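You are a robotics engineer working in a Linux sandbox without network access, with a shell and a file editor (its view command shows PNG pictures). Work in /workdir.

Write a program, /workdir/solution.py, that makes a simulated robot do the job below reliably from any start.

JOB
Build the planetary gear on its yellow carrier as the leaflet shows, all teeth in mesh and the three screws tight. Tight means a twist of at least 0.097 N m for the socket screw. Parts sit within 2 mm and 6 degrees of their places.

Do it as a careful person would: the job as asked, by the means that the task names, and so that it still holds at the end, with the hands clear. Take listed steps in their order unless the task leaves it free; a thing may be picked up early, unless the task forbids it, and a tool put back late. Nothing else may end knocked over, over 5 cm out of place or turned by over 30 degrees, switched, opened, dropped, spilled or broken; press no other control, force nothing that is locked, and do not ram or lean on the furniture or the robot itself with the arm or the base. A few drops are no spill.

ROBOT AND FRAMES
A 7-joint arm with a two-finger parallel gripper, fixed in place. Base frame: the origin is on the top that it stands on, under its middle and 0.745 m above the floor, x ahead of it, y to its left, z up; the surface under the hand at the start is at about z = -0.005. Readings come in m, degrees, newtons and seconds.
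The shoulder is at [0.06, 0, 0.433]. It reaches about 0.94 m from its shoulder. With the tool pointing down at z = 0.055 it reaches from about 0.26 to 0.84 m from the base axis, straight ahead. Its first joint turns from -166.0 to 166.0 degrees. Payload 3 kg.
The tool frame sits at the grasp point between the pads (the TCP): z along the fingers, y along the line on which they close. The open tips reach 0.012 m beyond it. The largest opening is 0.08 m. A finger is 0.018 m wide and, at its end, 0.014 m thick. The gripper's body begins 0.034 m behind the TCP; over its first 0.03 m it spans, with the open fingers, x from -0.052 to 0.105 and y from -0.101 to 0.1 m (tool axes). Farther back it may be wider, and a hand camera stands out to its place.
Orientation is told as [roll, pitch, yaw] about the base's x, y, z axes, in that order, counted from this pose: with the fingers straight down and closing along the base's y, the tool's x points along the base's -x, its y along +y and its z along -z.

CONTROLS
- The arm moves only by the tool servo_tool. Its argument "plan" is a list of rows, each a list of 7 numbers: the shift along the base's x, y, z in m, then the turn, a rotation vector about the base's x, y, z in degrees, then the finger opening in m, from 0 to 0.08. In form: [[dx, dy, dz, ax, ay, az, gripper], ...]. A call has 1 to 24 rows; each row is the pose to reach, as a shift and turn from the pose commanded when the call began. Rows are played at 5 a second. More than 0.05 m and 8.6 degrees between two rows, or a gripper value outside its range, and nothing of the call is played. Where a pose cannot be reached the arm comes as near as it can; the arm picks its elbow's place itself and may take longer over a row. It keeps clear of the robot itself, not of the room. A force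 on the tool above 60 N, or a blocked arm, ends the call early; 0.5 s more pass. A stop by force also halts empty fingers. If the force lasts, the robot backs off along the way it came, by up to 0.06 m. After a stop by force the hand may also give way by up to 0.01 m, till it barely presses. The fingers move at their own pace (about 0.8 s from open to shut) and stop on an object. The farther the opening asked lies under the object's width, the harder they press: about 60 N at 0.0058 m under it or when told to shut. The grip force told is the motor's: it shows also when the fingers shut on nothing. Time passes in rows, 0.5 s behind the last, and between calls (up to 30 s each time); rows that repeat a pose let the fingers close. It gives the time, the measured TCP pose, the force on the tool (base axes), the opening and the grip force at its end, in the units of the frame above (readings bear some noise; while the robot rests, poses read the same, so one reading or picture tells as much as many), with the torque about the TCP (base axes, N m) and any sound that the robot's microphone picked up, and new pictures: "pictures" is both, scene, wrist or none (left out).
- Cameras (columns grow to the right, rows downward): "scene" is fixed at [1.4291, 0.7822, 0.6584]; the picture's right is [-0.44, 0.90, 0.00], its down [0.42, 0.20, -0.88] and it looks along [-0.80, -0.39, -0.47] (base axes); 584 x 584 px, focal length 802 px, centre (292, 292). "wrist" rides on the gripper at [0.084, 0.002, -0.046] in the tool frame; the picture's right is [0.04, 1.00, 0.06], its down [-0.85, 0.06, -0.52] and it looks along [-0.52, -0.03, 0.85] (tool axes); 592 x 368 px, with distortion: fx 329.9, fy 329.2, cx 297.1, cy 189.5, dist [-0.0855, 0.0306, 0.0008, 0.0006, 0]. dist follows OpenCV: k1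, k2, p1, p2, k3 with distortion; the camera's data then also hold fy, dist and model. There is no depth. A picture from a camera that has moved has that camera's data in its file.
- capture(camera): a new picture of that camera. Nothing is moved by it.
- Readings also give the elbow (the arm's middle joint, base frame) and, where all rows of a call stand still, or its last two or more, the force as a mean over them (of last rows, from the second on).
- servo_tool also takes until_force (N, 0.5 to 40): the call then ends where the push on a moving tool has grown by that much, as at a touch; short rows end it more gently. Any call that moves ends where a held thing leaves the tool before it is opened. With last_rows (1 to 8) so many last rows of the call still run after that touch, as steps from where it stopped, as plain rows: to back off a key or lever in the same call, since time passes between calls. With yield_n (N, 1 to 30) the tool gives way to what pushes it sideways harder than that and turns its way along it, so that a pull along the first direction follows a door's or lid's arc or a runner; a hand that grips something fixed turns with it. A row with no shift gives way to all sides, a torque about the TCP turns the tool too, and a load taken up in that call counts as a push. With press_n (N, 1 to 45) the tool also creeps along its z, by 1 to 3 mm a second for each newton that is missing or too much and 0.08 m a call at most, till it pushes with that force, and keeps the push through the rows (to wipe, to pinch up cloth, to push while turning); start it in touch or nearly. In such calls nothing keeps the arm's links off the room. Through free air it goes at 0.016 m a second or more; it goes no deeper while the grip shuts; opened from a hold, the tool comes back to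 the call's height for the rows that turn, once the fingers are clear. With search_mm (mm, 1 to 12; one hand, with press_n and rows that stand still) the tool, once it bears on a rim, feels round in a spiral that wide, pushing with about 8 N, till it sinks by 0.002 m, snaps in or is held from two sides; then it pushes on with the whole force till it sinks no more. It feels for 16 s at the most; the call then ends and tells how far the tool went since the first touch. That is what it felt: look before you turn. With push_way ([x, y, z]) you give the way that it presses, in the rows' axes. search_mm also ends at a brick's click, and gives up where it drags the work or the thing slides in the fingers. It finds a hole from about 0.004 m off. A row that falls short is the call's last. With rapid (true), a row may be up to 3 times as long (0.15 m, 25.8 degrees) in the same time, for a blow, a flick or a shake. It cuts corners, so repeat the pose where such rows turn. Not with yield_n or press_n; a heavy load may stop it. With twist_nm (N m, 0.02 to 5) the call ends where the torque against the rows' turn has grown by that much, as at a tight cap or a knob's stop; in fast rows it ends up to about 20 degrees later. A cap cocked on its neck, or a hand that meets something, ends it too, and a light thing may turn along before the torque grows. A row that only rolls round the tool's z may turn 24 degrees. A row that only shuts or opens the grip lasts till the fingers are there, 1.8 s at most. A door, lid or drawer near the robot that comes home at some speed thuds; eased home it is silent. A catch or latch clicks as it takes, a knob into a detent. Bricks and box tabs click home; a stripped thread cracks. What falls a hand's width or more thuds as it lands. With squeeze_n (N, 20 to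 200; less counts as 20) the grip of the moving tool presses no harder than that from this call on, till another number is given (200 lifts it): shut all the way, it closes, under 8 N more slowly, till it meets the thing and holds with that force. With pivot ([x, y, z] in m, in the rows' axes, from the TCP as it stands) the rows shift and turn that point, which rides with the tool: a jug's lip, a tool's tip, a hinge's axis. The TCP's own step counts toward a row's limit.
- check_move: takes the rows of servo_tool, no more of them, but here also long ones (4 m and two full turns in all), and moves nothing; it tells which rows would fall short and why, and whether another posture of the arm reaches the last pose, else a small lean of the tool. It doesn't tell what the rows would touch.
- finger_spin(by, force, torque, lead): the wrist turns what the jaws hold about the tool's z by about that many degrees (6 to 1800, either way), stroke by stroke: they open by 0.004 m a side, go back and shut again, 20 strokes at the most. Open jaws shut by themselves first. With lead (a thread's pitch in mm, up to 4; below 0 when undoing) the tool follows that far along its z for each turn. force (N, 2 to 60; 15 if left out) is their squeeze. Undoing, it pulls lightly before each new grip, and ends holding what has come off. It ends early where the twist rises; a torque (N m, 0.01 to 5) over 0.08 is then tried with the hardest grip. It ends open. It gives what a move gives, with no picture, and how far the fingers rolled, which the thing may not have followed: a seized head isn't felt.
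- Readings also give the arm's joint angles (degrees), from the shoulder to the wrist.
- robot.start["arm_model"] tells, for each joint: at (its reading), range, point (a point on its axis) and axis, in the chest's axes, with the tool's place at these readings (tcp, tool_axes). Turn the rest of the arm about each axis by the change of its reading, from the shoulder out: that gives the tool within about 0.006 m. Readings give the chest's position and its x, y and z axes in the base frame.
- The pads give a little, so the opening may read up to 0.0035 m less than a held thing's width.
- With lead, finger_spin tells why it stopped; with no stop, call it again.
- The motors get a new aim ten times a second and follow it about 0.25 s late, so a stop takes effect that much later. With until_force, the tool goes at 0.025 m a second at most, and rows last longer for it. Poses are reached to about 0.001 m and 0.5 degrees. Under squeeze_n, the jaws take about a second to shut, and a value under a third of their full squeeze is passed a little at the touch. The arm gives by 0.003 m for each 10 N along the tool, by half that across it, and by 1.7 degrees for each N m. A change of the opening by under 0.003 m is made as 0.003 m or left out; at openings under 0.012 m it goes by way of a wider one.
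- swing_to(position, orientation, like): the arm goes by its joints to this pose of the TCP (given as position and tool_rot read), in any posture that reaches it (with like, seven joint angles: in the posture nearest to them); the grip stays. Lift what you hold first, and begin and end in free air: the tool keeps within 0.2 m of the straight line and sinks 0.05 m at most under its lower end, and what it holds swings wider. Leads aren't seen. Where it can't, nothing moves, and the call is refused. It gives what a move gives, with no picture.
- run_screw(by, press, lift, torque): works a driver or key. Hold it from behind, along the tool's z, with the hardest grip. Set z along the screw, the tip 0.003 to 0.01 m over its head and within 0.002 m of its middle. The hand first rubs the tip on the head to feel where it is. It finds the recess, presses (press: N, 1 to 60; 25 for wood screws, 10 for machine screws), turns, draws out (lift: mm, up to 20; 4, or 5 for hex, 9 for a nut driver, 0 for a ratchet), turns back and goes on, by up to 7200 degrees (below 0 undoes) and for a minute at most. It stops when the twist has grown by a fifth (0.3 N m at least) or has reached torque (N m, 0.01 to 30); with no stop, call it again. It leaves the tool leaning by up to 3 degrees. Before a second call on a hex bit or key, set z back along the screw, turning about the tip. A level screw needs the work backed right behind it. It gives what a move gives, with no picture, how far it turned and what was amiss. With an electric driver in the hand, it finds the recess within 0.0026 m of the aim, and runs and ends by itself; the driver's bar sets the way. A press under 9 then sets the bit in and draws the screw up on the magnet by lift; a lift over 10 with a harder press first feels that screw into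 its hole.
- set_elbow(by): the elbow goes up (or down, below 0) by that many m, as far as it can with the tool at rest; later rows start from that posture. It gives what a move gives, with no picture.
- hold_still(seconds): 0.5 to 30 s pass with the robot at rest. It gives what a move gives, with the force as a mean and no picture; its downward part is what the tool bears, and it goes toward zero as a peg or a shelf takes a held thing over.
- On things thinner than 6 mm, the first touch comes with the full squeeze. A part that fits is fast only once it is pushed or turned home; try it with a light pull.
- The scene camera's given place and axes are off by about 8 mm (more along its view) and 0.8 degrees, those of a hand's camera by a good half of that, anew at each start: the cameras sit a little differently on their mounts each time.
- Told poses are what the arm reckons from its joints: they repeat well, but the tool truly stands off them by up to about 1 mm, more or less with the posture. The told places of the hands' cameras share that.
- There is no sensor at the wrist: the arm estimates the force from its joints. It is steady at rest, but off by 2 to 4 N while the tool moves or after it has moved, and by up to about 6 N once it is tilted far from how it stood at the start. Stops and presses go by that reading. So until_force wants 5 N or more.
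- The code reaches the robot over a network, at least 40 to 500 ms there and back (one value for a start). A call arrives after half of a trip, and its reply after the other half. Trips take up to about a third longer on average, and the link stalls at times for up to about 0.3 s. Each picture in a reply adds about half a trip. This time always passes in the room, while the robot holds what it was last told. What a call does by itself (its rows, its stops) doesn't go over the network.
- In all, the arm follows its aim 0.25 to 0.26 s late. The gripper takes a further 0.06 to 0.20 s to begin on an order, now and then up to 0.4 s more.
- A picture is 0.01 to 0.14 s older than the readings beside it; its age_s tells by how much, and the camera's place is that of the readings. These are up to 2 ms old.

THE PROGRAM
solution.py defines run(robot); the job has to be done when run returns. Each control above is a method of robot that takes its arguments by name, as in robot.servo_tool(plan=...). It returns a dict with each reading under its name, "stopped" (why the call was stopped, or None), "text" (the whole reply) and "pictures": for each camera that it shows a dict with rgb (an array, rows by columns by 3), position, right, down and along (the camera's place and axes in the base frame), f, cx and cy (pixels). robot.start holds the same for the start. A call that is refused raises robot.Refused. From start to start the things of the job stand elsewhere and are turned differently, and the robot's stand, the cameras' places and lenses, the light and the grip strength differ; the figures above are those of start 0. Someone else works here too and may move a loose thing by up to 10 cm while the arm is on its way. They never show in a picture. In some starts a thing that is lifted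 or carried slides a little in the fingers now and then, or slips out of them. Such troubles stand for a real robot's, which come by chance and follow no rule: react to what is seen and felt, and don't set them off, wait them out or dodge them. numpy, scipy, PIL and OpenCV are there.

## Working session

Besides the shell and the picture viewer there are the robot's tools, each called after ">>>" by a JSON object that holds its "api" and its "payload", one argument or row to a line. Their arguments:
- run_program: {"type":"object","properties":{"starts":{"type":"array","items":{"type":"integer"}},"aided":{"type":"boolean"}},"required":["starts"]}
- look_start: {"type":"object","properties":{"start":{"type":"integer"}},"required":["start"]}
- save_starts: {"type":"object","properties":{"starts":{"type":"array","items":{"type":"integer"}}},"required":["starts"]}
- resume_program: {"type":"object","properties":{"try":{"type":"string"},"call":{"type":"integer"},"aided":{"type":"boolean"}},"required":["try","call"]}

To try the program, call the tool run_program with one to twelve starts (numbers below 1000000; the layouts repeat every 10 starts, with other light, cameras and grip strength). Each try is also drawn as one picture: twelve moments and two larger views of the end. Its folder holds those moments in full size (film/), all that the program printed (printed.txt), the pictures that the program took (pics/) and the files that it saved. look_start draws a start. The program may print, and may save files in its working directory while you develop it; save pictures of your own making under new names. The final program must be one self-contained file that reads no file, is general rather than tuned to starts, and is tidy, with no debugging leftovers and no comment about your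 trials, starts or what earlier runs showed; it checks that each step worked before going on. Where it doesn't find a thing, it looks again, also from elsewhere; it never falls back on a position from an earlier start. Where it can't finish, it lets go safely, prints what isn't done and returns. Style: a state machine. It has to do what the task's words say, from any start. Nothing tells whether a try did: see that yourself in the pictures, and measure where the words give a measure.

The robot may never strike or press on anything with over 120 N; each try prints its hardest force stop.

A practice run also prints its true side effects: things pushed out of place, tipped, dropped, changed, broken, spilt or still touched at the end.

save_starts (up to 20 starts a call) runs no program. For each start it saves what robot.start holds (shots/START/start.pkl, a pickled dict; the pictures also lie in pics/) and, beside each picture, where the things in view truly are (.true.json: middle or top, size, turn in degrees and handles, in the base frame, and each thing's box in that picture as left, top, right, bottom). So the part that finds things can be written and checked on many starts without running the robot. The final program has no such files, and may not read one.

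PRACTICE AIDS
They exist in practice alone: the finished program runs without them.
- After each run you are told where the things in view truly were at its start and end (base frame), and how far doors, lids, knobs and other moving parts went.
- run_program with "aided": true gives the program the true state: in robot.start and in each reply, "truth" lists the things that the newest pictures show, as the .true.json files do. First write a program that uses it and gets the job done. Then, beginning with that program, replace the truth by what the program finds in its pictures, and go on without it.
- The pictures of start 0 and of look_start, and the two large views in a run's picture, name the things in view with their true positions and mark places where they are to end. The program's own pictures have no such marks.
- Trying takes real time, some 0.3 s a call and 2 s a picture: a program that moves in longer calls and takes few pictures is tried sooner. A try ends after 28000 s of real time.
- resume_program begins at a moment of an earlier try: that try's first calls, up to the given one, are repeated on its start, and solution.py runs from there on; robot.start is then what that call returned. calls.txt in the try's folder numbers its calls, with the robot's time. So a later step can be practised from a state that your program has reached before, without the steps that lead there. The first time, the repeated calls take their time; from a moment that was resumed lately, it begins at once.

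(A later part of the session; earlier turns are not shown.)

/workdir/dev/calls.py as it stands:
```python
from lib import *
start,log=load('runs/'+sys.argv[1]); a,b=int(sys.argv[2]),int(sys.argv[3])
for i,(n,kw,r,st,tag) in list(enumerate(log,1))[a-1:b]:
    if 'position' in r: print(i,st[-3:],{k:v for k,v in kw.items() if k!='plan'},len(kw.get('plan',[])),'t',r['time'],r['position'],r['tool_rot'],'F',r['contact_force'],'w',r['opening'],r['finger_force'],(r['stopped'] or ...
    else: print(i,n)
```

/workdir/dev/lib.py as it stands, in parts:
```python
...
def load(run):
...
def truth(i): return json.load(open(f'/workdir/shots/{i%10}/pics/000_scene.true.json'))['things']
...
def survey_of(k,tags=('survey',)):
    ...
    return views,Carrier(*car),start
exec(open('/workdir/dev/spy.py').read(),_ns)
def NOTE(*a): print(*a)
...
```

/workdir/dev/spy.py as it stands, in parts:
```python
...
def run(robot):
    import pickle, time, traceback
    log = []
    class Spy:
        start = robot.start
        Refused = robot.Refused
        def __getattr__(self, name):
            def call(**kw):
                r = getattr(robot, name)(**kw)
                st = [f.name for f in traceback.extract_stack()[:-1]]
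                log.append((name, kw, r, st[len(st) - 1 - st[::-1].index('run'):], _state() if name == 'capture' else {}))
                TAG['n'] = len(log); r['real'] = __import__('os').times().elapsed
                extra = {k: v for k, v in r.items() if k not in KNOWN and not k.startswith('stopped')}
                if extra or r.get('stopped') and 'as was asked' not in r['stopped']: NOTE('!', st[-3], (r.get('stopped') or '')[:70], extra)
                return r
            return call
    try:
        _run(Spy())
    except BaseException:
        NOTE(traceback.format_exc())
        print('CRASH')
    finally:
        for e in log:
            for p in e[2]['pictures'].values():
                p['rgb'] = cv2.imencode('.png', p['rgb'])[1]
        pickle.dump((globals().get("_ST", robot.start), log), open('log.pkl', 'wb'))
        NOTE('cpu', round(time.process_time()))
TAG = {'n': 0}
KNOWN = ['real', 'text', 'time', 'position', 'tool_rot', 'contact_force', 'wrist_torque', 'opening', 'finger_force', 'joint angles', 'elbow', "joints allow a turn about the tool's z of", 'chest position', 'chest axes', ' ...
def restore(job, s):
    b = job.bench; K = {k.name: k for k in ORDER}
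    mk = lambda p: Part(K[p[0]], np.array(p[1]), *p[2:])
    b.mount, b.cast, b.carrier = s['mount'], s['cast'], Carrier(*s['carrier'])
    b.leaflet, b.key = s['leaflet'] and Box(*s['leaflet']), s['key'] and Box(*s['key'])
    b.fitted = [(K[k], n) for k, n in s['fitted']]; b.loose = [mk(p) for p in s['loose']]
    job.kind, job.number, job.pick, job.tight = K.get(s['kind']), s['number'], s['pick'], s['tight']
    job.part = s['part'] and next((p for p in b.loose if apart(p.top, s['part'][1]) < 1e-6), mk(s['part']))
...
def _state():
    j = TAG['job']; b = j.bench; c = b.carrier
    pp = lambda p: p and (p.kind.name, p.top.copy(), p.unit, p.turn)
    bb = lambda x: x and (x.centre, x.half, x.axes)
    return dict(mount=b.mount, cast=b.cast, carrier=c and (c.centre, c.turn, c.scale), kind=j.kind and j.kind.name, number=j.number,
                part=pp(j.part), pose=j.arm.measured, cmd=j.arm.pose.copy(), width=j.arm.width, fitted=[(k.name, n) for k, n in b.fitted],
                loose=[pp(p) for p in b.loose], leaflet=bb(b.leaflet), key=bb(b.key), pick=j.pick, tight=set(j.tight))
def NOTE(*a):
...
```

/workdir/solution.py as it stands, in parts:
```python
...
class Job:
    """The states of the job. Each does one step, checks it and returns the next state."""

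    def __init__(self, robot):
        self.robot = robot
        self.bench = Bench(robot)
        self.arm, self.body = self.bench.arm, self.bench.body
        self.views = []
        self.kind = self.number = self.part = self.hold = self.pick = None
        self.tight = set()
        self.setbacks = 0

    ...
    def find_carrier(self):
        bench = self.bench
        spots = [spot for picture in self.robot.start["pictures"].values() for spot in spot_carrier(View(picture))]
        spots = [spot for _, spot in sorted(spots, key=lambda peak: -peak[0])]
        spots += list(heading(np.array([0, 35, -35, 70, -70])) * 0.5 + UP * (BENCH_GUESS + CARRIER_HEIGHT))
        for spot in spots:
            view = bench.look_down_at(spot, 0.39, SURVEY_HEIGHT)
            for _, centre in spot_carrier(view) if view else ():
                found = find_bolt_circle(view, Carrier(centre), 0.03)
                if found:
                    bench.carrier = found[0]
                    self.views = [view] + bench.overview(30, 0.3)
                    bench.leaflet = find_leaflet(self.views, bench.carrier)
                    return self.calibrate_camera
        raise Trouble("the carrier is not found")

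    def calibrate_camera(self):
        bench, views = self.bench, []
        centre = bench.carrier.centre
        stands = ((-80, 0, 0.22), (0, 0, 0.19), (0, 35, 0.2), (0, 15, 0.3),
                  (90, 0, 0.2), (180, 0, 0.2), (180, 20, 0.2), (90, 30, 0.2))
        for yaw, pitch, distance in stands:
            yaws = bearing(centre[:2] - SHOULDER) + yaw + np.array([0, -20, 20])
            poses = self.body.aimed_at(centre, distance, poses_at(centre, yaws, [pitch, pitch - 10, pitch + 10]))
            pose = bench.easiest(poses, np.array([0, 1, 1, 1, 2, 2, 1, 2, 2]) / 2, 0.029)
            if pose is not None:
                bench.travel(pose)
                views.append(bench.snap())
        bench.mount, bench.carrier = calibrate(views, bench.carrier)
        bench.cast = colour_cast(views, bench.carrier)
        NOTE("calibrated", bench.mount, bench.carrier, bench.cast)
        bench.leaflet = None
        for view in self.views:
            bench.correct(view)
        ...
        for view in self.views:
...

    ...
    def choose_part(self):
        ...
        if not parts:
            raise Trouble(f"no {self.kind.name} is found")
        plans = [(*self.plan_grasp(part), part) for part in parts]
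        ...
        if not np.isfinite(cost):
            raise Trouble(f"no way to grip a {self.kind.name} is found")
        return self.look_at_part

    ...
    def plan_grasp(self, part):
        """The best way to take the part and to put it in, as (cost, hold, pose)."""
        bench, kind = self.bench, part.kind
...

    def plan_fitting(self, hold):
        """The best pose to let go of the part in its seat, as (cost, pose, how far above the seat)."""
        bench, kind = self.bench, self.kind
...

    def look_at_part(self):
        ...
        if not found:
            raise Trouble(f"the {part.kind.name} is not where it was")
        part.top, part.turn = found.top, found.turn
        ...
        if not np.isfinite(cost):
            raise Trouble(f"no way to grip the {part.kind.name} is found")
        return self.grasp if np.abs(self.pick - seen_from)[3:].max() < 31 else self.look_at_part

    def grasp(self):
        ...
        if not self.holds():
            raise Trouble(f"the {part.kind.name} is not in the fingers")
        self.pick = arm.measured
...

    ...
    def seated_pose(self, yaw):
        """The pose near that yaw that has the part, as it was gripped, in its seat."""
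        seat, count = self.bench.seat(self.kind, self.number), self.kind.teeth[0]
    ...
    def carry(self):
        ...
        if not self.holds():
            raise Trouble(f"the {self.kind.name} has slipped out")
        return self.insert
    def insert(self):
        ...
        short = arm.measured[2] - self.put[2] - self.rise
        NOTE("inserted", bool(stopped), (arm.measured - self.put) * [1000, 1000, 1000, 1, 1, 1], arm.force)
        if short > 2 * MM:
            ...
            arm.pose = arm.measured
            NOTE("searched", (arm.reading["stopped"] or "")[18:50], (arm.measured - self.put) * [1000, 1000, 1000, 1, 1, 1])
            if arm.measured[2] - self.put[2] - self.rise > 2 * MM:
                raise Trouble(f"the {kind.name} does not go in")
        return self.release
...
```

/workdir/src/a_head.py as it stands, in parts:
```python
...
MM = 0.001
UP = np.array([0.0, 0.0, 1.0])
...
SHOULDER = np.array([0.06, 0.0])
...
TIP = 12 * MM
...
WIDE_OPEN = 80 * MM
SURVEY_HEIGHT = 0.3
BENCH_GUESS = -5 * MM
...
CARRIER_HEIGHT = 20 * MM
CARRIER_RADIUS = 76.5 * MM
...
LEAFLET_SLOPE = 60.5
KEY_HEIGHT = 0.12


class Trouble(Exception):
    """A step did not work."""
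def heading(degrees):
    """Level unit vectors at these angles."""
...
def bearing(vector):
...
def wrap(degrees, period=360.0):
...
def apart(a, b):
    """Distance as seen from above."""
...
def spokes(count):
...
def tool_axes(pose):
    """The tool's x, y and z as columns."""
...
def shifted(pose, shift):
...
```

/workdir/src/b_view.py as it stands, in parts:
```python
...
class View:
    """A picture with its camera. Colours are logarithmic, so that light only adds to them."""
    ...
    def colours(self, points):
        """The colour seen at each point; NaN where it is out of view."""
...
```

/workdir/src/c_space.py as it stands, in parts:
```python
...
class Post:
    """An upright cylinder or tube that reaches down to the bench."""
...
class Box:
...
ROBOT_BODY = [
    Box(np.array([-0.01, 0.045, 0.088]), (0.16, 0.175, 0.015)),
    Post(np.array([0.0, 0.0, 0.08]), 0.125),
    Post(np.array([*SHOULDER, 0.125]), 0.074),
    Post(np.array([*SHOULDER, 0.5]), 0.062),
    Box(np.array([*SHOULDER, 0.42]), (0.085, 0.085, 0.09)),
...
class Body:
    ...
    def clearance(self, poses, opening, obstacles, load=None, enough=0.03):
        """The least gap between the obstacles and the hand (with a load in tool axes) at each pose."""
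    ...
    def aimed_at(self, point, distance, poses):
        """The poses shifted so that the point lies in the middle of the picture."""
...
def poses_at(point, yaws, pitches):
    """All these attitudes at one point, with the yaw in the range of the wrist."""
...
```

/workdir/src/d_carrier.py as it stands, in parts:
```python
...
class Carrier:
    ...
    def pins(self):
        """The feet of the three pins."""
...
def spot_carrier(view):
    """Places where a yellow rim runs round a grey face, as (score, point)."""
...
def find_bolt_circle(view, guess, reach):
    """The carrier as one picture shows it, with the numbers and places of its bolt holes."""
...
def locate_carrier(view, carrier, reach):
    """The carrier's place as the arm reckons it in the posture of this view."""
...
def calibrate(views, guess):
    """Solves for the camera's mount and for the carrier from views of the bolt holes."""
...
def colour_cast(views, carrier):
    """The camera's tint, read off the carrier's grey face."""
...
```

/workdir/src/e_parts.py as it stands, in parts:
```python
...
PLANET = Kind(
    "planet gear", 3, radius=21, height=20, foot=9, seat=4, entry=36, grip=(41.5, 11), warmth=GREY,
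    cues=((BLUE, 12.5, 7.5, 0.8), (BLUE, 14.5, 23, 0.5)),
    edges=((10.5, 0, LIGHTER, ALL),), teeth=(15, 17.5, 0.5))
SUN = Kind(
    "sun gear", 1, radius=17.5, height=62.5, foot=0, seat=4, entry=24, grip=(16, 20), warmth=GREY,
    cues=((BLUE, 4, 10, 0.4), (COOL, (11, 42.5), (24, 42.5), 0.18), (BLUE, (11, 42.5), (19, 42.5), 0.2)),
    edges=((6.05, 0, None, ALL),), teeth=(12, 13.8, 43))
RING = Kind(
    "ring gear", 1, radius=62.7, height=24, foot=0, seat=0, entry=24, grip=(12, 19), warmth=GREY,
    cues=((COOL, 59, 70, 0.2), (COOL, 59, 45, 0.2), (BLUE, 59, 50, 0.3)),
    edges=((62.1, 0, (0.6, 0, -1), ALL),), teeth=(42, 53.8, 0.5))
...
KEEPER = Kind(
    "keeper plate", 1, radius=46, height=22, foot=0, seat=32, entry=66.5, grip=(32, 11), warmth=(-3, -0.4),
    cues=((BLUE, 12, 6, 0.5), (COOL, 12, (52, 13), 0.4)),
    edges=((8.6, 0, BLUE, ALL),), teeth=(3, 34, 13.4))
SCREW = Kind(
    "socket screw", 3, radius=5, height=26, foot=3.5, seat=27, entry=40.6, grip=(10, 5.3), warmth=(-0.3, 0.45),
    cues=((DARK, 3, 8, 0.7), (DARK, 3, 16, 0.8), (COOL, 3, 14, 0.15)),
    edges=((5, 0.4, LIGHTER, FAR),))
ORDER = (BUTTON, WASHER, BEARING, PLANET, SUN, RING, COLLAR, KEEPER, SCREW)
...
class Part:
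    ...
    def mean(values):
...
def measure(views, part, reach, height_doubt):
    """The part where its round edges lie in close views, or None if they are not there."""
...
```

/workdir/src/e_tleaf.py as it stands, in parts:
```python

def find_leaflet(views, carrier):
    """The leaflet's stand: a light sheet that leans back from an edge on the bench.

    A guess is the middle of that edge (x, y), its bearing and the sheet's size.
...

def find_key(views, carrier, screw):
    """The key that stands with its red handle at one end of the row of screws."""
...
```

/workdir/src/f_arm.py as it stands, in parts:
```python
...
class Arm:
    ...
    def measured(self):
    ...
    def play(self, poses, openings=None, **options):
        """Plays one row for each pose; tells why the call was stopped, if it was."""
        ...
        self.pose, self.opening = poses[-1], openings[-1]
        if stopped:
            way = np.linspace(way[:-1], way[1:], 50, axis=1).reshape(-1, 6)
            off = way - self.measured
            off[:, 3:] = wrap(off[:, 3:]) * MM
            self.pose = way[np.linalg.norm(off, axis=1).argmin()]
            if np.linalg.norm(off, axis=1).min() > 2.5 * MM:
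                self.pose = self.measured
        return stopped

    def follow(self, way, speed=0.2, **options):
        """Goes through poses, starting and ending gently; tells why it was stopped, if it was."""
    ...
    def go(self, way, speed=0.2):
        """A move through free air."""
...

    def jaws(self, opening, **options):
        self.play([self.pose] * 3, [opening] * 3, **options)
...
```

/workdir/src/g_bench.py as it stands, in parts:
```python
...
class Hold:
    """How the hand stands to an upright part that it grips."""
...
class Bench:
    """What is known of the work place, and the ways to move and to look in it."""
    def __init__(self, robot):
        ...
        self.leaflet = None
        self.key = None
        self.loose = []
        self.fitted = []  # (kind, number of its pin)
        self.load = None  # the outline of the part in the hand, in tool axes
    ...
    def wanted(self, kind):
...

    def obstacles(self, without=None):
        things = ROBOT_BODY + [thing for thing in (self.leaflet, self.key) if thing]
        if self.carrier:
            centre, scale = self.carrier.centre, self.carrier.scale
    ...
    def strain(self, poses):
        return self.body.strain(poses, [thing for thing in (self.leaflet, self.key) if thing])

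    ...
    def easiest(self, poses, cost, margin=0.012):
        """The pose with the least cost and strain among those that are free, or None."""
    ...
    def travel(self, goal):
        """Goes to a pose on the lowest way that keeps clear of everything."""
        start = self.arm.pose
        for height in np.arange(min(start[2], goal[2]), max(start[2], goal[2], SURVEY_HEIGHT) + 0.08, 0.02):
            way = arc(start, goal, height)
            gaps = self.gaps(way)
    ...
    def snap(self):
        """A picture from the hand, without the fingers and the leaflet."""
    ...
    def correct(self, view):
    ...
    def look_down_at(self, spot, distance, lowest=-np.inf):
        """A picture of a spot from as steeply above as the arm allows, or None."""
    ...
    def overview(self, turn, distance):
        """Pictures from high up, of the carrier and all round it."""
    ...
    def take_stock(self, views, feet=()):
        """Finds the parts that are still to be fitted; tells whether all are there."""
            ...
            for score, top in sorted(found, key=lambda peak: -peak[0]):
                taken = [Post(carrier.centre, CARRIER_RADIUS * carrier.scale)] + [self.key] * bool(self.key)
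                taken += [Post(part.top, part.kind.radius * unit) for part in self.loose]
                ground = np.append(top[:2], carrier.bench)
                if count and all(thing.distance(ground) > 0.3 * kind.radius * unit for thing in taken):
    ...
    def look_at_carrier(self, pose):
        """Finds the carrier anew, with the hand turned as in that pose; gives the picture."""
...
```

View /workdir/v/m.png

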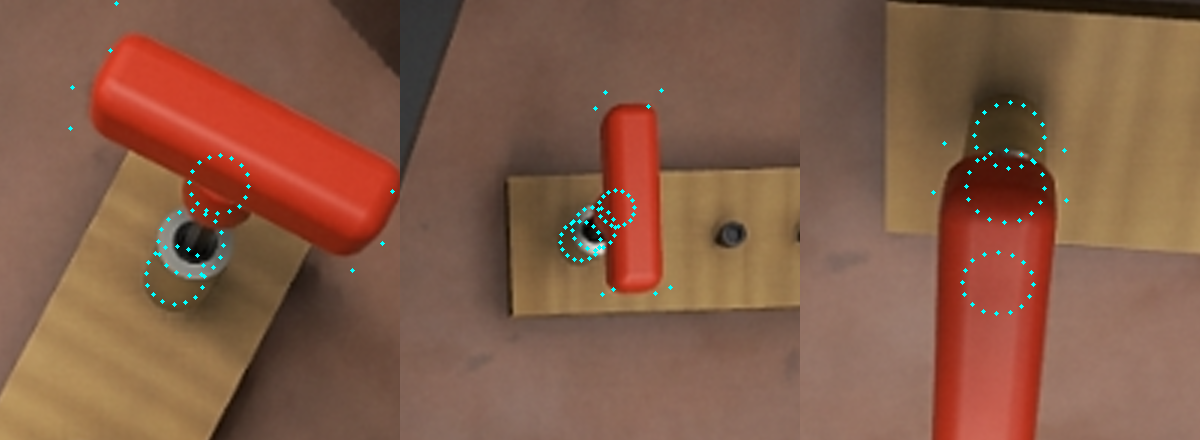

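```bash
cd /workdir; cp -r src dev/src_v1; python3 - <<'E'
import re
def sub(f,a,b,n=1):
    s=open(f).read(); assert s.count(a)>=1,(f,a); open(f,'w').write(s.replace(a,b) if n==0 else s.replace(a,b,n))
# ---- key
s=open('src/e_tleaf.py').read()
s=s[:s.index('def find_key')]+'''def find_key(views, carrier, screws):
    """The shape of the key, which stands with its red handle at one end of the row of screws."""
    unit = carrier.scale * MM
    middle = np.append(np.mean(screws, axis=0)[:2], carrier.bench)
    row = bearing(np.linalg.svd(screws[:, :2] - middle[:2])[2][0])
    axes = np.column_stack([heading(row), heading(row + 90), UP])

    def redness(handle):
        bar = handle + np.linspace(-0.7, 0.7, 9)[:, None] * axes[:, 1] * KEY_HANDLE[1] * unit
        return np.nanmedian([view.colours(bar) @ (1, -1, 0) for view in views] + [np.zeros(9)])

    handle = max((middle + axes @ (side * KEY_OFFSET, 0, KEY_HEIGHT) * unit for side in (1, -1)), key=redness)
    return [Post(handle, 10 * unit), Box(handle, np.array(KEY_HANDLE) * unit + 3 * MM, axes)]
'''
s=s.replace('\n\ndef find_leaflet','\n\n# ---------------------------------------------------------------------------- what stands in the way\n\ndef find_leaflet',1)
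open('src/e_tleaf.py','w').write(s)
sub('src/a_head.py','KEY_HEIGHT = 0.12\n','''KEY_OFFSET, KEY_HEIGHT, KEY_HANDLE = 92, 110, (9, 30, 9)  # mm, from the middle screw
TALLEST_PART = 70 * MM

# Screwing; angles in degrees, twists in N m.
SCREW_HEAD = 6 * MM
SCREW_LEAD = 1 * MM
STROKE = 56
LAST_STROKE = 14
TIGHT = 0.11
''')
# ---- arm
sub('src/f_arm.py','''        if stopped:
            way = np.linspace(way[:-1], way[1:], 50, axis=1).reshape(-1, 6)
            off = way - self.measured
            off[:, 3:] = wrap(off[:, 3:]) * MM
            self.pose = way[np.linalg.norm(off, axis=1).argmin()]
            if np.linalg.norm(off, axis=1).min() > 2.5 * MM:
                self.pose = self.measured
        return stopped
''','''        if stopped and "row's line" in stopped:
            way = np.linspace(way[:-1], way[1:], 50, axis=1).reshape(-1, 6)
            off = way - self.measured
            off[:, 3:] = wrap(off[:, 3:]) * MM
            self.pose = way[np.linalg.norm(off, axis=1).argmin()]
        elif stopped or "press_n" in options:
            self.pose = way[np.linalg.norm(way[:, :3] - self.reading["position"], axis=1).argmin()]
            self.pose = self.measured
        return stopped
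''')
sub('src/f_arm.py','''    def jaws(self''','''    def feel(self, goal, force=7):
        """A slow move that ends at a touch; tells whether there was one."""
        stopped = self.follow([goal], 0.024, until_force=force)
        if stopped and "was asked" not in stopped:
            raise Trouble(f"a move was stopped ({stopped})")
        return bool(stopped)

    def jaws(self''')
# ---- bench
f='src/g_bench.py'
sub(f,'''        self.key = None
        self.loose = []
''','''        self.key = []
        self.loose = []
        self.mistaken = []  # parts that were not there at a close look
''')
sub(f,'''    def obstacles(self, without=None):
        things = ROBOT_BODY + [thing for thing in (self.leaflet, self.key) if thing]
''','''    def tall_things(self):
        return self.key + [self.leaflet] * bool(self.leaflet)

    def obstacles(self, without=None):
        things = ROBOT_BODY + self.tall_things()
''')
sub(f,'''self.body.strain(poses, [thing for thing in (self.leaflet, self.key) if thing])''','''self.body.strain(poses, self.tall_things())''')
sub(f,'''        for height in np.arange(min(start[2], goal[2]), max(start[2], goal[2], SURVEY_HEIGHT) + 0.08, 0.02):
''','''        lowest = min(start[2], goal[2])
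        if self.carrier and apart(start, goal) > 0.06:
            hang = TIP if self.load is None else max(TIP, -(self.load @ tool_axes(start)[2]).min())
            lowest = max(lowest, self.carrier.bench + TALLEST_PART + hang + 0.01)
        for height in np.arange(lowest, max(start[2], goal[2], SURVEY_HEIGHT) + 0.08, 0.02):
''')
sub(f,'''                taken = [Post(carrier.centre, CARRIER_RADIUS * carrier.scale)] + [self.key] * bool(self.key)
                taken += [Post(part.top, part.kind.radius * unit) for part in self.loose]
''','''                others = self.loose + [part for part in self.mistaken if part.kind is kind and score < 0.6]
                taken = [Post(carrier.centre, CARRIER_RADIUS * carrier.scale), *self.key]
                taken += [Post(part.top, part.kind.radius * unit) for part in others]
''')
sub('dev/spy.py',"s['key'] and Box(*s['key'])","[Post(*s['key'][0]), Box(*s['key'][1])] if s['key'] and len(s['key']) == 2 else []")
sub('dev/spy.py',"key=bb(b.key)","key=b.key and [(b.key[0].top, b.key[0].radius), bb(b.key[1])]")
E
cat > src/h_job.py <<'E'


# ---------------------------------------------------------------------------- the job

def backed_off(poses, distance):
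    return shifted(poses, -tool_axes(poses)[..., 2] * distance)


def turned(pose, angles, axis=None):
    """The pose turned by each of the angles about an upright axis, or about its own."""
    axis = pose[:3] if axis is None else axis
    poses = pose + np.outer(angles, [0, 0, 0, 1, 0, 0])
    poses[:, :3] = axis + Rotation.from_rotvec(np.outer(angles, UP), degrees=True).apply(pose[:3] - axis)
    return poses


class Job:
    """The states of the job. Each does one step, checks it and returns the next state."""

    def __init__(self, robot):
        self.robot = robot
        self.bench = Bench(robot)
        self.arm, self.body = self.bench.arm, self.bench.body
        self.views = []
        self.calibrated = False
        self.kind = self.number = self.part = None  # what is being fitted, and on which pin
        self.hold = self.pick = self.put = None  # how it is held, and the poses that take and seat it
        self.rise = 0.0  # how far above its seat the fingers have to let go
        self.tight = set()
        self.setbacks = 0

    # ---- getting to know the bench

    def find_carrier(self):
        bench = self.bench
        spots = [spot for picture in self.robot.start["pictures"].values() for spot in spot_carrier(View(picture))]
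        spots = [spot for _, spot in sorted(spots, key=lambda peak: -peak[0])]
        spots += list(heading(np.array([0, 35, -35, 70, -70])) * 0.5 + UP * (BENCH_GUESS + CARRIER_HEIGHT))
        for spot in spots:
            view = bench.look_down_at(spot, 0.39, SURVEY_HEIGHT)
            for _, centre in spot_carrier(view) if view else ():
                found = find_bolt_circle(view, Carrier(centre), 0.03)
                if found:
                    bench.carrier = found[0]
                    self.views = [view] + bench.overview(30, 0.3)
                    bench.leaflet = bench.leaflet or find_leaflet(self.views, bench.carrier)
                    return self.calibrate_camera
        raise Trouble("the carrier is not found")

    def calibrate_camera(self):
        bench, views = self.bench, []
        centre = bench.carrier.centre
        stands = ((-80, 0, 0.22), (0, 0, 0.19), (0, 35, 0.2), (0, 15, 0.3),
                  (90, 0, 0.2), (180, 0, 0.2), (180, 20, 0.2), (90, 30, 0.2))
        for yaw, pitch, distance in stands:
            yaws = bearing(centre[:2] - SHOULDER) + yaw + np.array([0, -20, 20])
            poses = self.body.aimed_at(centre, distance, poses_at(centre, yaws, [pitch, pitch - 10, pitch + 10]))
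            pose = bench.easiest(poses, np.array([0, 1, 1, 1, 2, 2, 1, 2, 2]) / 2, 0.029)
            if pose is not None:
                bench.travel(pose)
                views.append(bench.snap())
        bench.mount, bench.carrier = calibrate(views, bench.carrier)
        bench.cast = colour_cast(views, bench.carrier)
        NOTE("calibrated", bench.mount, bench.carrier, bench.cast)
        rough, bench.leaflet = bench.leaflet, None
        for view in self.views:
            bench.correct(view)
        bench.leaflet = find_leaflet(self.views, bench.carrier) or rough
        for view in self.views:
            bench.correct(view)
        self.calibrated = True
        return self.find_parts

    def find_parts(self):
        bench, close = self.bench, []
        views, self.views = self.views, []
        for turn, distance, feet in ((30, 0.3, ()), (0, 0.36, (0,)), (15, 0.16, (0, 9))):
            if feet or not views:
                views += bench.overview(turn, distance)
            feet = (0, 9) if self.setbacks else feet
            bench.take_stock(views, feet)
            for part in sorted(bench.loose, key=lambda part: apart(part.top, self.arm.pose)):
                if all(apart(part.top, spot) > 0.075 for spot in close):
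                    near = [other.top for other in bench.loose if apart(other.top, part.top) < 0.09]
                    close.append(np.mean(near, axis=0))
                    view = bench.look_down_at(close[-1], 0.27, bench.carrier.bench + 0.17)
                    views += [view] * bool(view)
            complete = bench.take_stock(views, feet)
            screws = np.array([part.top for part in bench.loose if part.kind is SCREW])
            if len(screws) == 3 and apart(screws, screws.mean(axis=0)).max() < 0.045:
                bench.key = find_key(views, bench.carrier, screws)
            NOTE("key", bench.key, "leaflet", bench.leaflet)
            if complete:
                break
        return self.choose_part

    # ---- planning

    def opening(self, spare):
        return self.kind.grip[0] * self.bench.unit + 2 * spare

    def raised(self, poses):
        """Where the part is off its peg or out of its hole."""
        return shifted(poses, UP * (22 if self.kind is SCREW else 16) * MM)

    def viewing(self, poses):
        """Where the camera has the part in view on the way to these grips."""
        poses = backed_off(poses, 0.055 + 1.2 * self.kind.radius * MM)
        poses[..., 2] = np.maximum(poses[..., 2], self.bench.carrier.bench + TALLEST_PART + TIP)
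        return poses

    def above_work(self, pose):
        """The pose lifted until the part, held as in its seat, is over all that is built."""
        bench, centre = self.bench, self.bench.carrier.centre
        highest = max(post.top[2] for post in bench.obstacles()
                      if isinstance(post, Post) and apart(post.top, centre) < CARRIER_RADIUS)
        height = self.put[2] + highest - centre[2] - self.kind.seat * bench.unit + 10 * MM
        return shifted(pose, UP * (height - pose[2]))

    def plan_grasp(self, part):
        """The best way to take the part and to put it in, as (cost, hold, pose)."""
        bench, kind = self.bench, part.kind
        obstacles = bench.obstacles(without=part)
        twists = {PLANET: (90, -90), RING: (90, -90), KEEPER: range(0, 120, 15)}.get(kind, (0,))
        best = (np.inf, None, None)
        for pitch in (0, 6, 12, 24, 32, 38, 44, 50, 56):
            lean = pitch / (5 if kind is RING else 15)
            for twist in twists if lean < best[0] else ():
                hold = Hold(pitch, twist)
                poses = hold.poses(part, bench.carrier.bench + 2 * MM)
                stands = (shifted(poses, UP * 2 * MM), self.raised(poses), self.viewing(poses))
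                gaps = np.min([self.body.clearance(stand, self.opening(3.5 * MM), obstacles) for stand in stands], axis=0)
                cost = lean + np.maximum(bench.strain(poses), bench.strain(stands[2]))
                cost += np.abs(poses[:, 3] - self.arm.pose[3]) / 300
                cost += np.where(gaps > 1.5 * MM, 5 * MM / np.maximum(gaps, MM), np.inf)
                if cost.min() < best[0]:
                    cost += self.plan_fitting(part, hold)[0]
                    best = min(best, (cost.min(), hold, poses[cost.argmin()]), key=lambda plan: plan[0])
        return best

    def plan_fitting(self, part, hold):
        """The best pose to let go of the part in its seat, as (cost, pose, how far above the seat)."""
        bench, obstacles = self.bench, self.bench.obstacles(without=part)
        seated = hold.poses(bench.seat(part.kind, self.number))
        strain = bench.strain(seated) + np.abs(seated[:, 3] - self.arm.pose[3]) / 300
        best = (np.inf, None, None)
        for penalty, rise in enumerate(np.array([0, 4, 7, 10, 13] if part.kind is RING else [0, 1, 2]) * MM):
            poses = shifted(seated, UP * rise)
            gaps, sides = (self.body.clearance(shifted(poses, UP * lift), self.opening(2 * MM), obstacles)
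                           for lift in (0, 5 * MM))
            cost = strain + penalty / 2 + np.where(gaps > 0.4 * MM, 3 * MM / np.maximum(sides, MM / 2), np.inf)
            best = min(best, (cost.min(), poses[cost.argmin()], rise), key=lambda plan: plan[0])
        return best

    def seated_pose(self, yaw):
        """The pose near that yaw that has the part, as it was gripped, in its seat."""
        seat, count = self.bench.seat(self.kind, self.number), self.kind.teeth[0]
        turn = yaw - self.pick[3]
        if count:
            turn += wrap(seat.turn - self.part.turn - turn, 360 / count)
        return shifted(turned(self.pick, [turn], self.part.top)[0], seat.top - self.part.top)

    def holds(self):
        return self.bench.load is not None and -3.6 * MM < self.arm.width - self.opening(0) < 1.5 * MM

    def shortfall(self):
        """How much lower the part in the hand has to go."""
        return self.arm.measured[2] - self.put[2] - self.rise

    # ---- one part after the other

    def choose_part(self):
        bench = self.bench
        for kind, number in bench.fitted:
            if kind is SCREW and number not in self.tight:
                self.kind, self.number = kind, number
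                return self.reach_screw
        self.kind = next((kind for kind in ORDER if bench.wanted(kind)), None)
        if self.kind is None:
            return self.stand_clear
        self.number = bench.wanted(self.kind)[0]
        parts = [part for part in bench.loose if part.kind is self.kind]
        NOTE("=====", self.kind.name, self.number)
        if not parts:
            raise Trouble(f"no {self.kind.name} is found")
        plans = [(*self.plan_grasp(part), part) for part in parts]
        cost, self.hold, self.pick, self.part = min(plans, key=lambda plan: plan[0])
        NOTE("plan", cost, self.hold, self.pick)
        if not np.isfinite(cost):
            raise Trouble(f"no way to grip a {self.kind.name} is found")
        return self.look_at_part

    def look_at_part(self):
        bench, part = self.bench, self.part
        front = self.viewing(self.pick)
        shifts = np.array([(0, side, back) for back in (-0.1, -0.4) for side in (0.42, -0.42)])
        shifts *= np.linalg.norm(front[:3] - self.pick[:3]) + 0.046
        aside = bench.easiest(shifted([front] * 4, shifts @ tool_axes(front).T), np.array([0, 0, 1, 1]), 0.008)
        views = []
        for pose in (backed_off(front, 0.05) if aside is None else aside, front):
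            bench.travel(pose)
            views.append(bench.snap())
        found = measure(views, part, 7 * MM, (4 if self.setbacks else 2) * MM)
        if not found:
            bench.mistaken.append(part)
            raise Trouble(f"the {part.kind.name} is not where it was")
        part.top, part.turn = found.top, found.turn
        seen_from = self.pick
        cost, self.hold, self.pick = self.plan_grasp(part)
        NOTE("replan", cost, self.hold, self.pick)
        if not np.isfinite(cost):
            raise Trouble(f"no way to grip the {part.kind.name} is found")
        return self.grasp if np.abs(self.pick - seen_from)[3:].max() < 31 else self.look_at_part

    def grasp(self):
        arm, bench, part = self.arm, self.bench, self.part
        arm.opening = self.opening(3.5 * MM)
        arm.go([self.viewing(self.pick)], 0.1)
        over = shifted(self.pick, UP * (part.kind.grip[1] + 5) * MM)
        if arm.feel(over) or arm.feel(self.pick) and arm.measured[2] > self.pick[2] + 1.5 * MM:
            raise Trouble(f"the hand met something at the {part.kind.name}")
        arm.jaws(0, squeeze_n=200 if part.kind is RING else 40)
        NOTE("grasped", arm.width / bench.unit, (arm.measured - self.pick) * [1000, 1000, 1000, 1, 1, 1], arm.force)
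        self.pick = arm.measured
        rims = part.top + spokes(12) * part.kind.radius * part.unit
        bench.load = (np.vstack([rims, rims - UP * part.kind.height * part.unit]) - self.pick[:3]) @ tool_axes(self.pick)
        if not self.holds():
            raise Trouble(f"the {part.kind.name} is not in the fingers")
        bench.loose.remove(part)
        clear = shifted(self.viewing(arm.pose), UP * 0.01)
        arm.go([self.raised(arm.pose)], 0.03)
        arm.go([clear], 0.1)
        return self.carry

    def carry(self):
        cost, self.put, self.rise = self.plan_fitting(self.part, self.hold)
        NOTE("fitting", cost, self.put, self.rise)
        if not np.isfinite(cost):
            raise Trouble(f"no way to fit the {self.kind.name} is found")
        self.bench.look_at_carrier(self.put)
        self.put = self.seated_pose(self.put[3])
        self.bench.travel(self.above_work(self.put))
        if not self.holds():
            raise Trouble(f"the {self.kind.name} has slipped out")
        return self.insert

    def insert(self):
        arm, kind = self.arm, self.kind
        arm.go([shifted(self.put, UP * ((kind.entry - kind.seat) * self.bench.unit + 9 * MM))], 0.05)
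        stopped = arm.feel(shifted(self.put, UP * (self.rise - 1.5 * MM)))
        NOTE("inserted", stopped, (arm.measured - self.put) * [1000, 1000, 1000, 1, 1, 1], arm.force)
        return self.release if self.shortfall() < 2 * MM else self.coax

    def coax(self):
        """Feels round for the hole, and rocks teeth into mesh."""
        arm, kind = self.arm, self.kind
        for reach, angle in ((3, 3), (6, 8)):
            arm.play([arm.pose] * 2, press_n=9, search_mm=reach, push_way=[0, 0, -1])
            NOTE("searched", (arm.reading["stopped"] or "")[18:50], (arm.measured - self.put) * [1000, 1000, 1000, 1, 1, 1])
            if self.shortfall() > 2 * MM and kind in (SUN, RING, KEEPER):
                angles = angle * np.sin(np.linspace(0, 4 * np.pi, 24)) * 17 / kind.teeth[1]
                axis = self.bench.seat(kind, self.number).top
                arm.play(turned(arm.pose, angles, axis), press_n=6, push_way=[0, 0, -1])
                NOTE("rocked", (arm.reading["stopped"] or "")[18:50], (arm.measured - self.put) * [1000, 1000, 1000, 1, 1, 1])
            if not self.holds():
                break
            if self.shortfall() < 2 * MM:
                return self.release
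        raise Trouble(f"the {kind.name} does not go in")

    def release(self):
        arm, bench = self.arm, self.bench
        arm.jaws(self.opening(2 * MM))
        bench.load = None
        bench.fitted.append((self.kind, self.number))
        self.setbacks = 0
        arm.go([self.above_work(arm.pose)], 0.06)
        arm.opening = WIDE_OPEN
        bench.look_at_carrier(self.put)
        return self.press_ring if self.kind is RING else self.choose_part

    def touch(self, point, yaws, opening, force=6):
        """Comes down on a point with the finger tips; tells the height at which they bear."""
        arm, bench = self.arm, self.bench
        arm.opening = opening
        over = bench.easiest(poses_at(point + UP * (TIP + 12 * MM), yaws, [0]), 0, -np.inf)
        if over is None:
            raise Trouble("the work is out of reach")
        bench.travel(over)
        if not arm.feel(shifted(over, -UP * 20 * MM), force):
            raise Trouble(f"the {self.kind.name} is not felt")
        height = arm.measured[2] - TIP
        arm.go([over], 0.06)
        return height

    def press_ring(self):
        bench, seat = self.bench, self.bench.seat(RING, 0)
        self.arm.jaws(0)
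        for turn in bench.carrier.turn + 60 + 120 * np.arange(3):
            rim = seat.top + heading(turn) * (RING.radius - 4) * bench.unit
            height = self.touch(rim, [turn, turn + 180], 0, 10)
            NOTE("ring", (height - rim[2]) / MM)
        self.arm.opening = WIDE_OPEN
        return self.choose_part

    # ---- the screws

    def reach_screw(self):
        """Feels the keeper beside the screw, so that the fingers can work just clear of it."""
        bench = self.bench
        face = bench.carrier.pins()[self.number] + UP * SCREW.entry * bench.unit
        stands = poses_at(face + UP * TIP, bench.seat(SCREW, self.number).turn + np.array([0, 180]), [0])
        stand = min(stands, key=lambda pose: bench.strain(turned(pose, [-STROKE / 2, 0, STROKE / 2])).max())
        self.arm.opening = self.opening(2.3 * MM)
        bench.look_at_carrier(stand)
        face[:2] = bench.carrier.pins()[self.number][:2]
        yaw = stand[3] + wrap(bench.seat(SCREW, self.number).turn - stand[3], 180)
        height = self.touch(face + UP * 3 * MM, [yaw], self.opening(2.3 * MM))
        NOTE("keeper", (height - face[2]) / MM)
        if height - face[2] > 4 * MM:
            raise Trouble("the fingers do not get down to the keeper")
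        self.put = np.array([*face[:2], height + TIP, *self.arm.pose[3:]])
        self.proud = np.inf
        return self.gauge_screw

    def gauge_screw(self):
        """Feels how far the head still stands off the keeper."""
        arm, head = self.arm, SCREW_HEAD * self.bench.carrier.scale
        over = shifted(self.put, UP * (head + 10 * MM))
        arm.go([shifted(arm.pose, UP * (over[2] - arm.pose[2])), over], 0.06)
        arm.jaws(0, squeeze_n=20)
        arm.feel(self.put, 6)
        before, self.proud = self.proud, arm.measured[2] - self.put[2] - head
        NOTE("proud", self.proud / MM)
        arm.go([shifted(self.put, UP * (head + self.proud + 3 * MM))], 0.06)
        arm.jaws(self.opening(2.3 * MM))
        if self.proud < -2 * MM:
            self.bench.fitted.remove((SCREW, self.number))
            raise Trouble("the screw is not in its hole")
        if self.proud > max(0.8 * MM, before - 0.3 * MM):
            raise Trouble("the screw does not go down")
        if arm.feel(shifted(self.put, UP * 1.7 * MM)):
            raise Trouble("the fingers met something at the screw")
        return self.run_down if self.proud > 0.8 * MM or 0.3 * MM < self.proud < before - 0.3 * MM else self.tighten

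    def run_down(self):
        """Turns the screw down with a light grip, which slips once the head bears."""
        arm, wide = self.arm, self.opening(2.3 * MM)
        angles = np.array([-1, 1, 3, 3, 3, 1, -1, -3, -3, -3]) * STROKE / 6
        strokes = turned(arm.pose, np.tile(angles, 2))
        turns = self.proud / (SCREW_LEAD * self.bench.carrier.scale)
        for _ in range(int(turns * 360 / (2 * STROKE)) + 2):
            stopped = arm.play(strokes, np.tile([wide] * 4 + [0] * 5 + [wide], 2), squeeze_n=20)
            if stopped or apart(arm.measured, arm.pose) > 2.5 * MM:
                raise Trouble("the fingers met something at the screw")
        return self.gauge_screw

    def twist(self):
        return np.mean([self.robot.hold_still(seconds=0.5)["wrist_torque"][2] for _ in range(3)])

    def tighten(self):
        """Short strokes with the hardest grip, until the twist that the wrist is left with is enough."""
        arm, wide, twists = self.arm, self.opening(2.3 * MM), []
        stroke = turned(arm.pose, np.array([1, 1, 1, 1, 0, -1, -1, -1]) * LAST_STROKE / 2)
        while len(twists) < 3 or np.mean(twists[-3:]) < TIGHT:
            if len(twists) == 12:
                raise Trouble("the screw does not get tight")
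            arm.play(stroke, [wide] * 2 + [0] * 6, squeeze_n=200)
            wound = self.twist()
            NOTE("wound", round(wound, 2), arm.width, arm.reading["finger_force"], arm.measured[3] - arm.pose[3])
            arm.play([arm.pose], [wide])
            twists.append(wound - arm.reading["wrist_torque"][2])
        NOTE("twists", np.round(twists, 2))
        self.tight.add(self.number)
        self.setbacks = 0
        arm.go([shifted(arm.pose, UP * 0.04)], 0.06)
        arm.opening = WIDE_OPEN
        return self.choose_part

    # ---- when a step has not worked

    def back_away(self):
        arm = self.arm
        if self.bench.carrier:
            height = self.bench.carrier.bench + 0.16
            arm.go([shifted(arm.pose, UP * max(0.01, height - arm.pose[2]))], 0.06)

    def let_go(self):
        """Sets down what is in the hand where it came from, and gets the hand clear."""
        arm, bench = self.arm, self.bench
        if self.holds():
            self.back_away()
            bench.travel(self.viewing(self.pick))
            arm.feel(self.raised(self.pick))
            if arm.feel(shifted(self.pick, -UP * MM)) and arm.measured[2] > self.pick[2] + 4 * MM:
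                arm.play([arm.pose] * 2, press_n=9, search_mm=5, push_way=[0, 0, -1])
        if bench.load is not None:
            arm.jaws(min(arm.width + 6 * MM, WIDE_OPEN))
        bench.load = None
        self.back_away()
        arm.jaws(WIDE_OPEN)

    def recover(self):
        self.let_go()
        return self.find_carrier_again if self.calibrated else self.find_carrier

    def find_carrier_again(self):
        bench, before = self.bench, self.bench.carrier
        for distance in (0.33, 0.42):
            view = bench.look_down_at(before.centre, distance, before.bench + 0.17)
            carrier = view and locate_carrier(view, before, 0.13)
            if carrier:
                bench.carrier = replace(carrier, centre=np.append(carrier.centre[:2], before.centre[2]))
                return self.find_parts
        raise Trouble("the carrier is not found")

    # ---- the end

    def stand_clear(self):
        self.back_away()
        return None

    def give_up(self):
        self.let_go()
        return None

    def undone(self):
        missing = [f"{len(self.bench.wanted(kind))} x {kind.name} not fitted" for kind in ORDER if self.bench.wanted(kind)]
        return missing + [f"screw {number + 1} not tight" for number in range(3) if number not in self.tight]


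def run(robot):
    job = Job(robot)
    state = job.find_carrier
    while state:
        try:
            state = state()
        except (Trouble, robot.Refused) as trouble:
            NOTE("TROUBLE", trouble)
            job.setbacks += 1
            state = job.recover if job.setbacks < 5 else job.give_up if job.setbacks < 7 else None
    if job.undone():
        print("Not done:", "; ".join(job.undone()))
E
sed -i 's/        self.tight = set()$/        self.proud = np.inf  # how far the head of the screw stands off the keeper\n        self.tight = set()/' src/h_job.py
cat > dev/k1.py <<'E'
from lib import *
import lib; lib.NOTE=lambda *a:0
out={}
for k in range(10):
    views,car,start=survey_of(k or 10)
    class R: pass
    R.start=start
    j=Job(R()); b=j.bench; b.carrier=car
    s=pickle.load(open('/workdir/dev/layouts.pkl','rb'))[k][0]; s['key']=None; restore(j,s)
    sc=np.array([p.top for p in b.loose if p.kind is SCREW])
    b.key=find_key(views,car,sc)
    have=[p.kind.name for p in b.loose]
    for t in truth(k):
        K={q.name:q for q in ORDER}
        if t['name'] in K and t['name'] not in have: print('add',t['name']); b.loose.append(Part(K[t['name']],np.array([*t['centre'][:2],t['foot_top_z'][1]]),b.unit))
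    out[k]=(lib._state(),start)
    print(k,len(b.loose),b.key[0].top)
pickle.dump(out,open('/workdir/dev/layouts2.pkl','wb'))
E
cat > dev/p1.py <<'E'
# plans every grasp of every layout offline
from lib import *
import time
L=pickle.load(open('/workdir/dev/layouts2.pkl','rb'))
for k in map(int,sys.argv[1:]):
    s,start=L[k]
    class R: pass
    R.start=start
    j=Job(R()); b=j.bench; restore(j,s); t0=time.process_time(); line_=f'{k}:'
    for kind in ORDER:
        j.kind=kind; line_+=' '+kind.name.split()[-1 if kind not in(PLANET,SUN,RING) else 0][:4]
        for n in range(kind.count):
            j.number=n
            plans=[(*j.plan_grasp(p),p) for p in b.loose if p.kind is kind]
            if not plans: line_+=' none'; b.fitted.append((kind,n)); continue
            c,h,pose,p=min(plans,key=lambda q:q[0])
            if h:
                f=j.plan_fitting(p,h); j.arm.pose=f[1]
                if h.pitch or c>4 or f[2]: line_+=' (%.1f p%d y%d>%d r%d)'%(c,h.pitch,pose[3],f[1][3],f[2]/MM)
            else: line_+=' FAIL'
            b.loose.remove(p); b.fitted.append((kind,n))
    print(line_,round(time.process_time()-t0),'s')
E
cd dev; python3 k1.py; (python3 p1.py 0 1 2 3 4 & python3 p1.py 5 6 7 8 9; wait)
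```

```text
0 19 [0.0386 0.2953 0.1107]
1 19 [ 0.5381 -0.606   0.1088]
2 19 [0.2975 0.7609 0.1049]
3 19 [0.887  0.2248 0.0987]
add spacer collar
add spacer collar
add spacer collar
4 19 [0.5874 0.6138 0.0996]
5 19 [ 0.9    -0.0007  0.0992]
6 19 [0.7109 0.3985 0.0971]
7 19 [0.0088 0.2475 0.1052]
8 19 [0.6137 0.4698 0.0974]
9 19 [0.5915 0.6335 0.101 ]
5: butt (4.3 p6 y0>16 r2) wash (1.4 p0 y48>16 r1) (1.4 p0 y18>-1 r1) (1.5 p0 y0>34 r1) bear plan (1.8 p6 y-41>22 r0) (2.3 p12 y-17>70 r0) sun (3.3 p24 y-30>76 r0) ring (9.9 p32 y90>50 r13) coll (2.1 p6 y-24>52 r0) (3.1 p12 y11>94 r0) (4.6 p38 y-24>-73 r0) plat scre (4.5 p24 y180>16 r0) (4.9 p38 y-138>-25 r0) (5.1 p44 y-138>-79 r0) 18 s
6: butt (5.1 p12 y0>-16 r2) wash (1.5 p0 y17>-34 r1) (1.8 p0 y-5>1 r1) (2.1 p0 y0>1 r1) bear (2.5 p12 y0>1 r0) plan (2.0 p12 y-5>49 r0) (3.1 p24 y-42>-10 r0) sun ring (5.9 p12 y-12>8 r13) coll (2.0 p6 y-66>13 r0) (3.2 p24 y-83>7 r0) plat scre (3.2 p12 y180>-76 r0) (3.5 p32 y-83>19 r0) (3.4 p24 y-90>-10 r0) 18 s
7: butt (3.5 p0 y0>-12 r2) wash (1.4 p0 y-36>5 r1) (1.3 p0 y6>5 r1) (1.4 p0 y6>-30 r1) bear plan sun ring (11.7 p38 y30>4 r13) coll plat (4.8 p50 y15>62 r0) scre (4.4 p44 y42>-36 r0) 15 s
8: butt (4.7 p6 y0>20 r2) wash (1.3 p0 y12>20 r1) (1.4 p0 y11>2 r1) (1.6 p0 y0>38 r1) bear plan sun (2.8 p24 y0>80 r0) ring (9.9 p32 y81>54 r13) coll plat scre (1.8 p6 y186>-39 r0) (4.3 p44 y-65>-69 r0) 15 s
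9: butt (4.5 p6 y0>-32 r2) wash (1.4 p0 y-30>-50 r1) (1.5 p0 y-48>-14 r1) (1.4 p0 y0>-14 r1) bear plan (2.2 p12 y-5>33 r0) (3.2 p32 y30>-26 r0) sun ring (5.0 p6 y-30>-6 r13) coll (2.8 p12 y-23>45 r0) (4.5 p32 y30>183 r0) (4.8 p32 y6>-8 r0) plat scre (5.9 p44 y-84>69 r0) (6.3 p44 y-90>27 r0) (7.6 p32 y234>-14 r0) 18 s
0: butt (3.2 p0 y0>-9 r2) wash (1.5 p0 y-54>8 r1) (1.5 p0 y60>8 r1) (1.5 p0 y0>-27 r1) bear plan sun ring (12.2 p38 y21>-26 r13) coll (2.6 p6 y222>-9 r0) (3.3 p24 y198>-39 r0) plat (3.0 p12 y59>-9 r0) scre (4.5 p44 y54>-39 r0) 16 s
1: butt (3.6 p0 y0>-17 r2) wash (1.4 p0 y6>0 r1) (1.3 p0 y0>0 r1) (1.6 p0 y0>-35 r1) bear plan (2.1 p12 y-66>-71 r0) sun (3.1 p24 y-60>-77 r0) ring (11.6 p38 y-132>-51 r13) coll (2.1 p6 y-132>-149 r0) (3.3 p32 y-120>-107 r0) plat scre (4.4 p38 y-186>-113 r0) (4.5 p38 y-168>-35 r0) (4.9 p38 y-192>-65 r0) 18 s
2: butt (3.6 p6 y6>-30 r2) wash (1.5 p0 y-30>-42 r1) (1.4 p0 y-42>-12 r1) (1.4 p0 y-11>-12 r1) bear plan (1.6 p6 y41>-12 r0) sun (2.8 p24 y0>0 r0) ring (11.6 p38 y-4>3 r13) coll (2.0 p6 y36>17 r0) plat scre (4.7 p44 y-59>71 r0) (4.8 p38 y-66>47 r0) (5.4 p32 y258>119 r0) 16 s
3: butt (4.5 p6 y0>-49 r2) wash (1.7 p0 y-60>-67 r1) (1.8 p0 y-66>-31 r1) (1.7 p0 y-30>-31 r1) bear (2.4 p6 y-6>-31 r0) (2.6 p12 y-35>-31 r0) (2.4 p12 y-12>-31 r0) plan (2.5 p12 y42>-31 r0) (3.7 p32 y41>-7 r0) (3.0 p32 y5>-43 r0) sun (2.2 p12 y-29>-49 r0) ring (5.0 p6 y-47>-23 r13) coll (4.2 p38 y0>40 r0) (6.3 p50 y12>148 r0) (5.7 p56 y-12>-7 r0) plat scre (4.8 p32 y192>52 r0) (5.7 p38 y204>28 r0) (7.5 p50 y204>-25 r0) 19 s
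4: butt (4.3 p6 y0>-1 r2) wash (1.4 p0 y0>-1 r1) (1.5 p0 y0>-19 r1) (1.9 p0 y18>16 r1) bear plan (1.7 p6 y6>4 r0) (2.4 p12 y-6>64 r0) sun ring (5.1 p6 y64>92 r13) coll (2.8 p12 y0>136 r0) (3.8 p12 y42>76 r0) plat scre (4.9 p38 y-83>16 r0) (4.9 p38 y-89>-37 r0) (6.1 p50 y-90>58 r0) 18 s
```

```bash
cd /workdir; grep -A22 "===== ring" runs/009_start0/notes.txt | grep -v '! ' | cut -c1-170; diff <(cat dev/src_v1/*.py) runs/009_start0/solution.py | head -30; python3 dev/calls.py 009_start0 344 350 | cut -c1-200; ls runs/009_start0/film
```

```text
329 ===== ring gear 0
329 plan 10.2 Hold(pitch=44, twist=90) [ 0.2687 0.3699 0.0149 115.7 44. 0. ]
335 measure ring gear [0.2156 0.3402 0.02 ] moved [-0.3144 -1.829 -0.4093] bias [-0.0146] support 0.56
335  turn 2.057 0.7497
335 replan 10.08 Hold(pitch=44, twist=90) [ 0.2712 0.3619 0.0145 109.2 44. 0. ]
338 grasped 12.84 [ 0.3964 -0.1216 -0.3192 -0.1003 -0.1 -0.2 ] [-1.04 -1.7 -1. ]
340 fitting 6.276 [ 0.4966 0.2534 0.046 84.61 44. 0. ] 0.01
343 carrier 0.115 0 (array([ 0.131 , -0.0498, -0.0953]), 0.0666)
347 inserted False [ 0.5484 -0.0122 8.265 -0.2745 0.2 -0.2 ] [ -2. 0. -12.]
352 carrier 0.115 0 (array([-0.7097, 0.4457, 0.1335]), 0.5125)
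352 ===== spacer collar 0
352 plan 1.042 Hold(pitch=0, twist=0) [ 0.7447 0.352 0.0262 84. 0. 0. ]
1340a1341,1397
> 
> 
> _run = run
> def run(robot):
>     import pickle, time, traceback
>     log = []
>     class Spy:
>         start = robot.start
>         Refused = robot.Refused
>         def __getattr__(self, name):
>             def call(**kw):
>                 r = getattr(robot, name)(**kw)
>                 st = [f.name for f in traceback.extract_stack()[:-1]]
>                 log.append((name, kw, r, st[len(st) - 1 - st[::-1].index('run'):], _state() if name == 'capture' else {}))
>                 TAG['n'] = len(log)
>                 extra = {k: v for k, v in r.items() if k not in KNOWN and not k.startswith('stopped')}
>                 if extra or r.get('stopped') and 'as was asked' not in r['stopped']: NOTE('!', st[-3], (r.get('stopped') or '')[:70], extra)
>                 return r
>             return call
>     try:
>         _run(Spy())
>     except BaseException:
>         NOTE(traceback.format_exc())
>         print('CRASH')
>     finally:
>         for e in log:
>             for p in e[2]['pictures'].values():
>                 p['rgb'] = cv2.imencode('.png', p['rgb'])[1]
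>         pickle.dump((globals().get("_ST", robot.start), log), open('log.pkl', 'wb'))
344 check_move
345 ['go', 'follow', 'play'] {} 6 t 471.3 [0.4979, 0.253, 0.1174] [-0.4, 44.0, 84.3] F [-3.0, -0.9, -10.0] w 0.0135 59.9 
346 ['go', 'follow', 'play'] {} 8 t 473.6 [0.4983, 0.2535, 0.064] [-0.4, 44.0, 84.3] F [-2.9, -0.2, -10.7] w 0.0135 60.2 
347 ['insert', 'follow', 'play'] {'until_force': 7} 7 t 475.7 [0.4976, 0.2531, 0.0439] [-0.4, 44.1, 84.3] F [-2.0, 0.0, -12.0] w 0.0135 59.6 
348 ['release', 'jaws', 'play'] {} 3 t 476.9 [0.4977, 0.2532, 0.044] [-0.4, 44.0, 84.3] F [-1.1, -0.5, -2.7] w 0.0165 0.1 
349 ['go', 'follow', 'play'] {} 8 t 479.2 [0.4977, 0.2532, 0.1116] [-0.5, 43.9, 84.3] F [-0.7, -0.2, -2.3] w 0.0165 0.0 
350 check_move
00_0s.png
01_43s.png
02_104s.png
03_180s.png
04_249s.png
05_346s.png
06_479s.png
07_657s.png
08_902s.png
09_1058s.png
10_1238s.png
11_1441s.png
```

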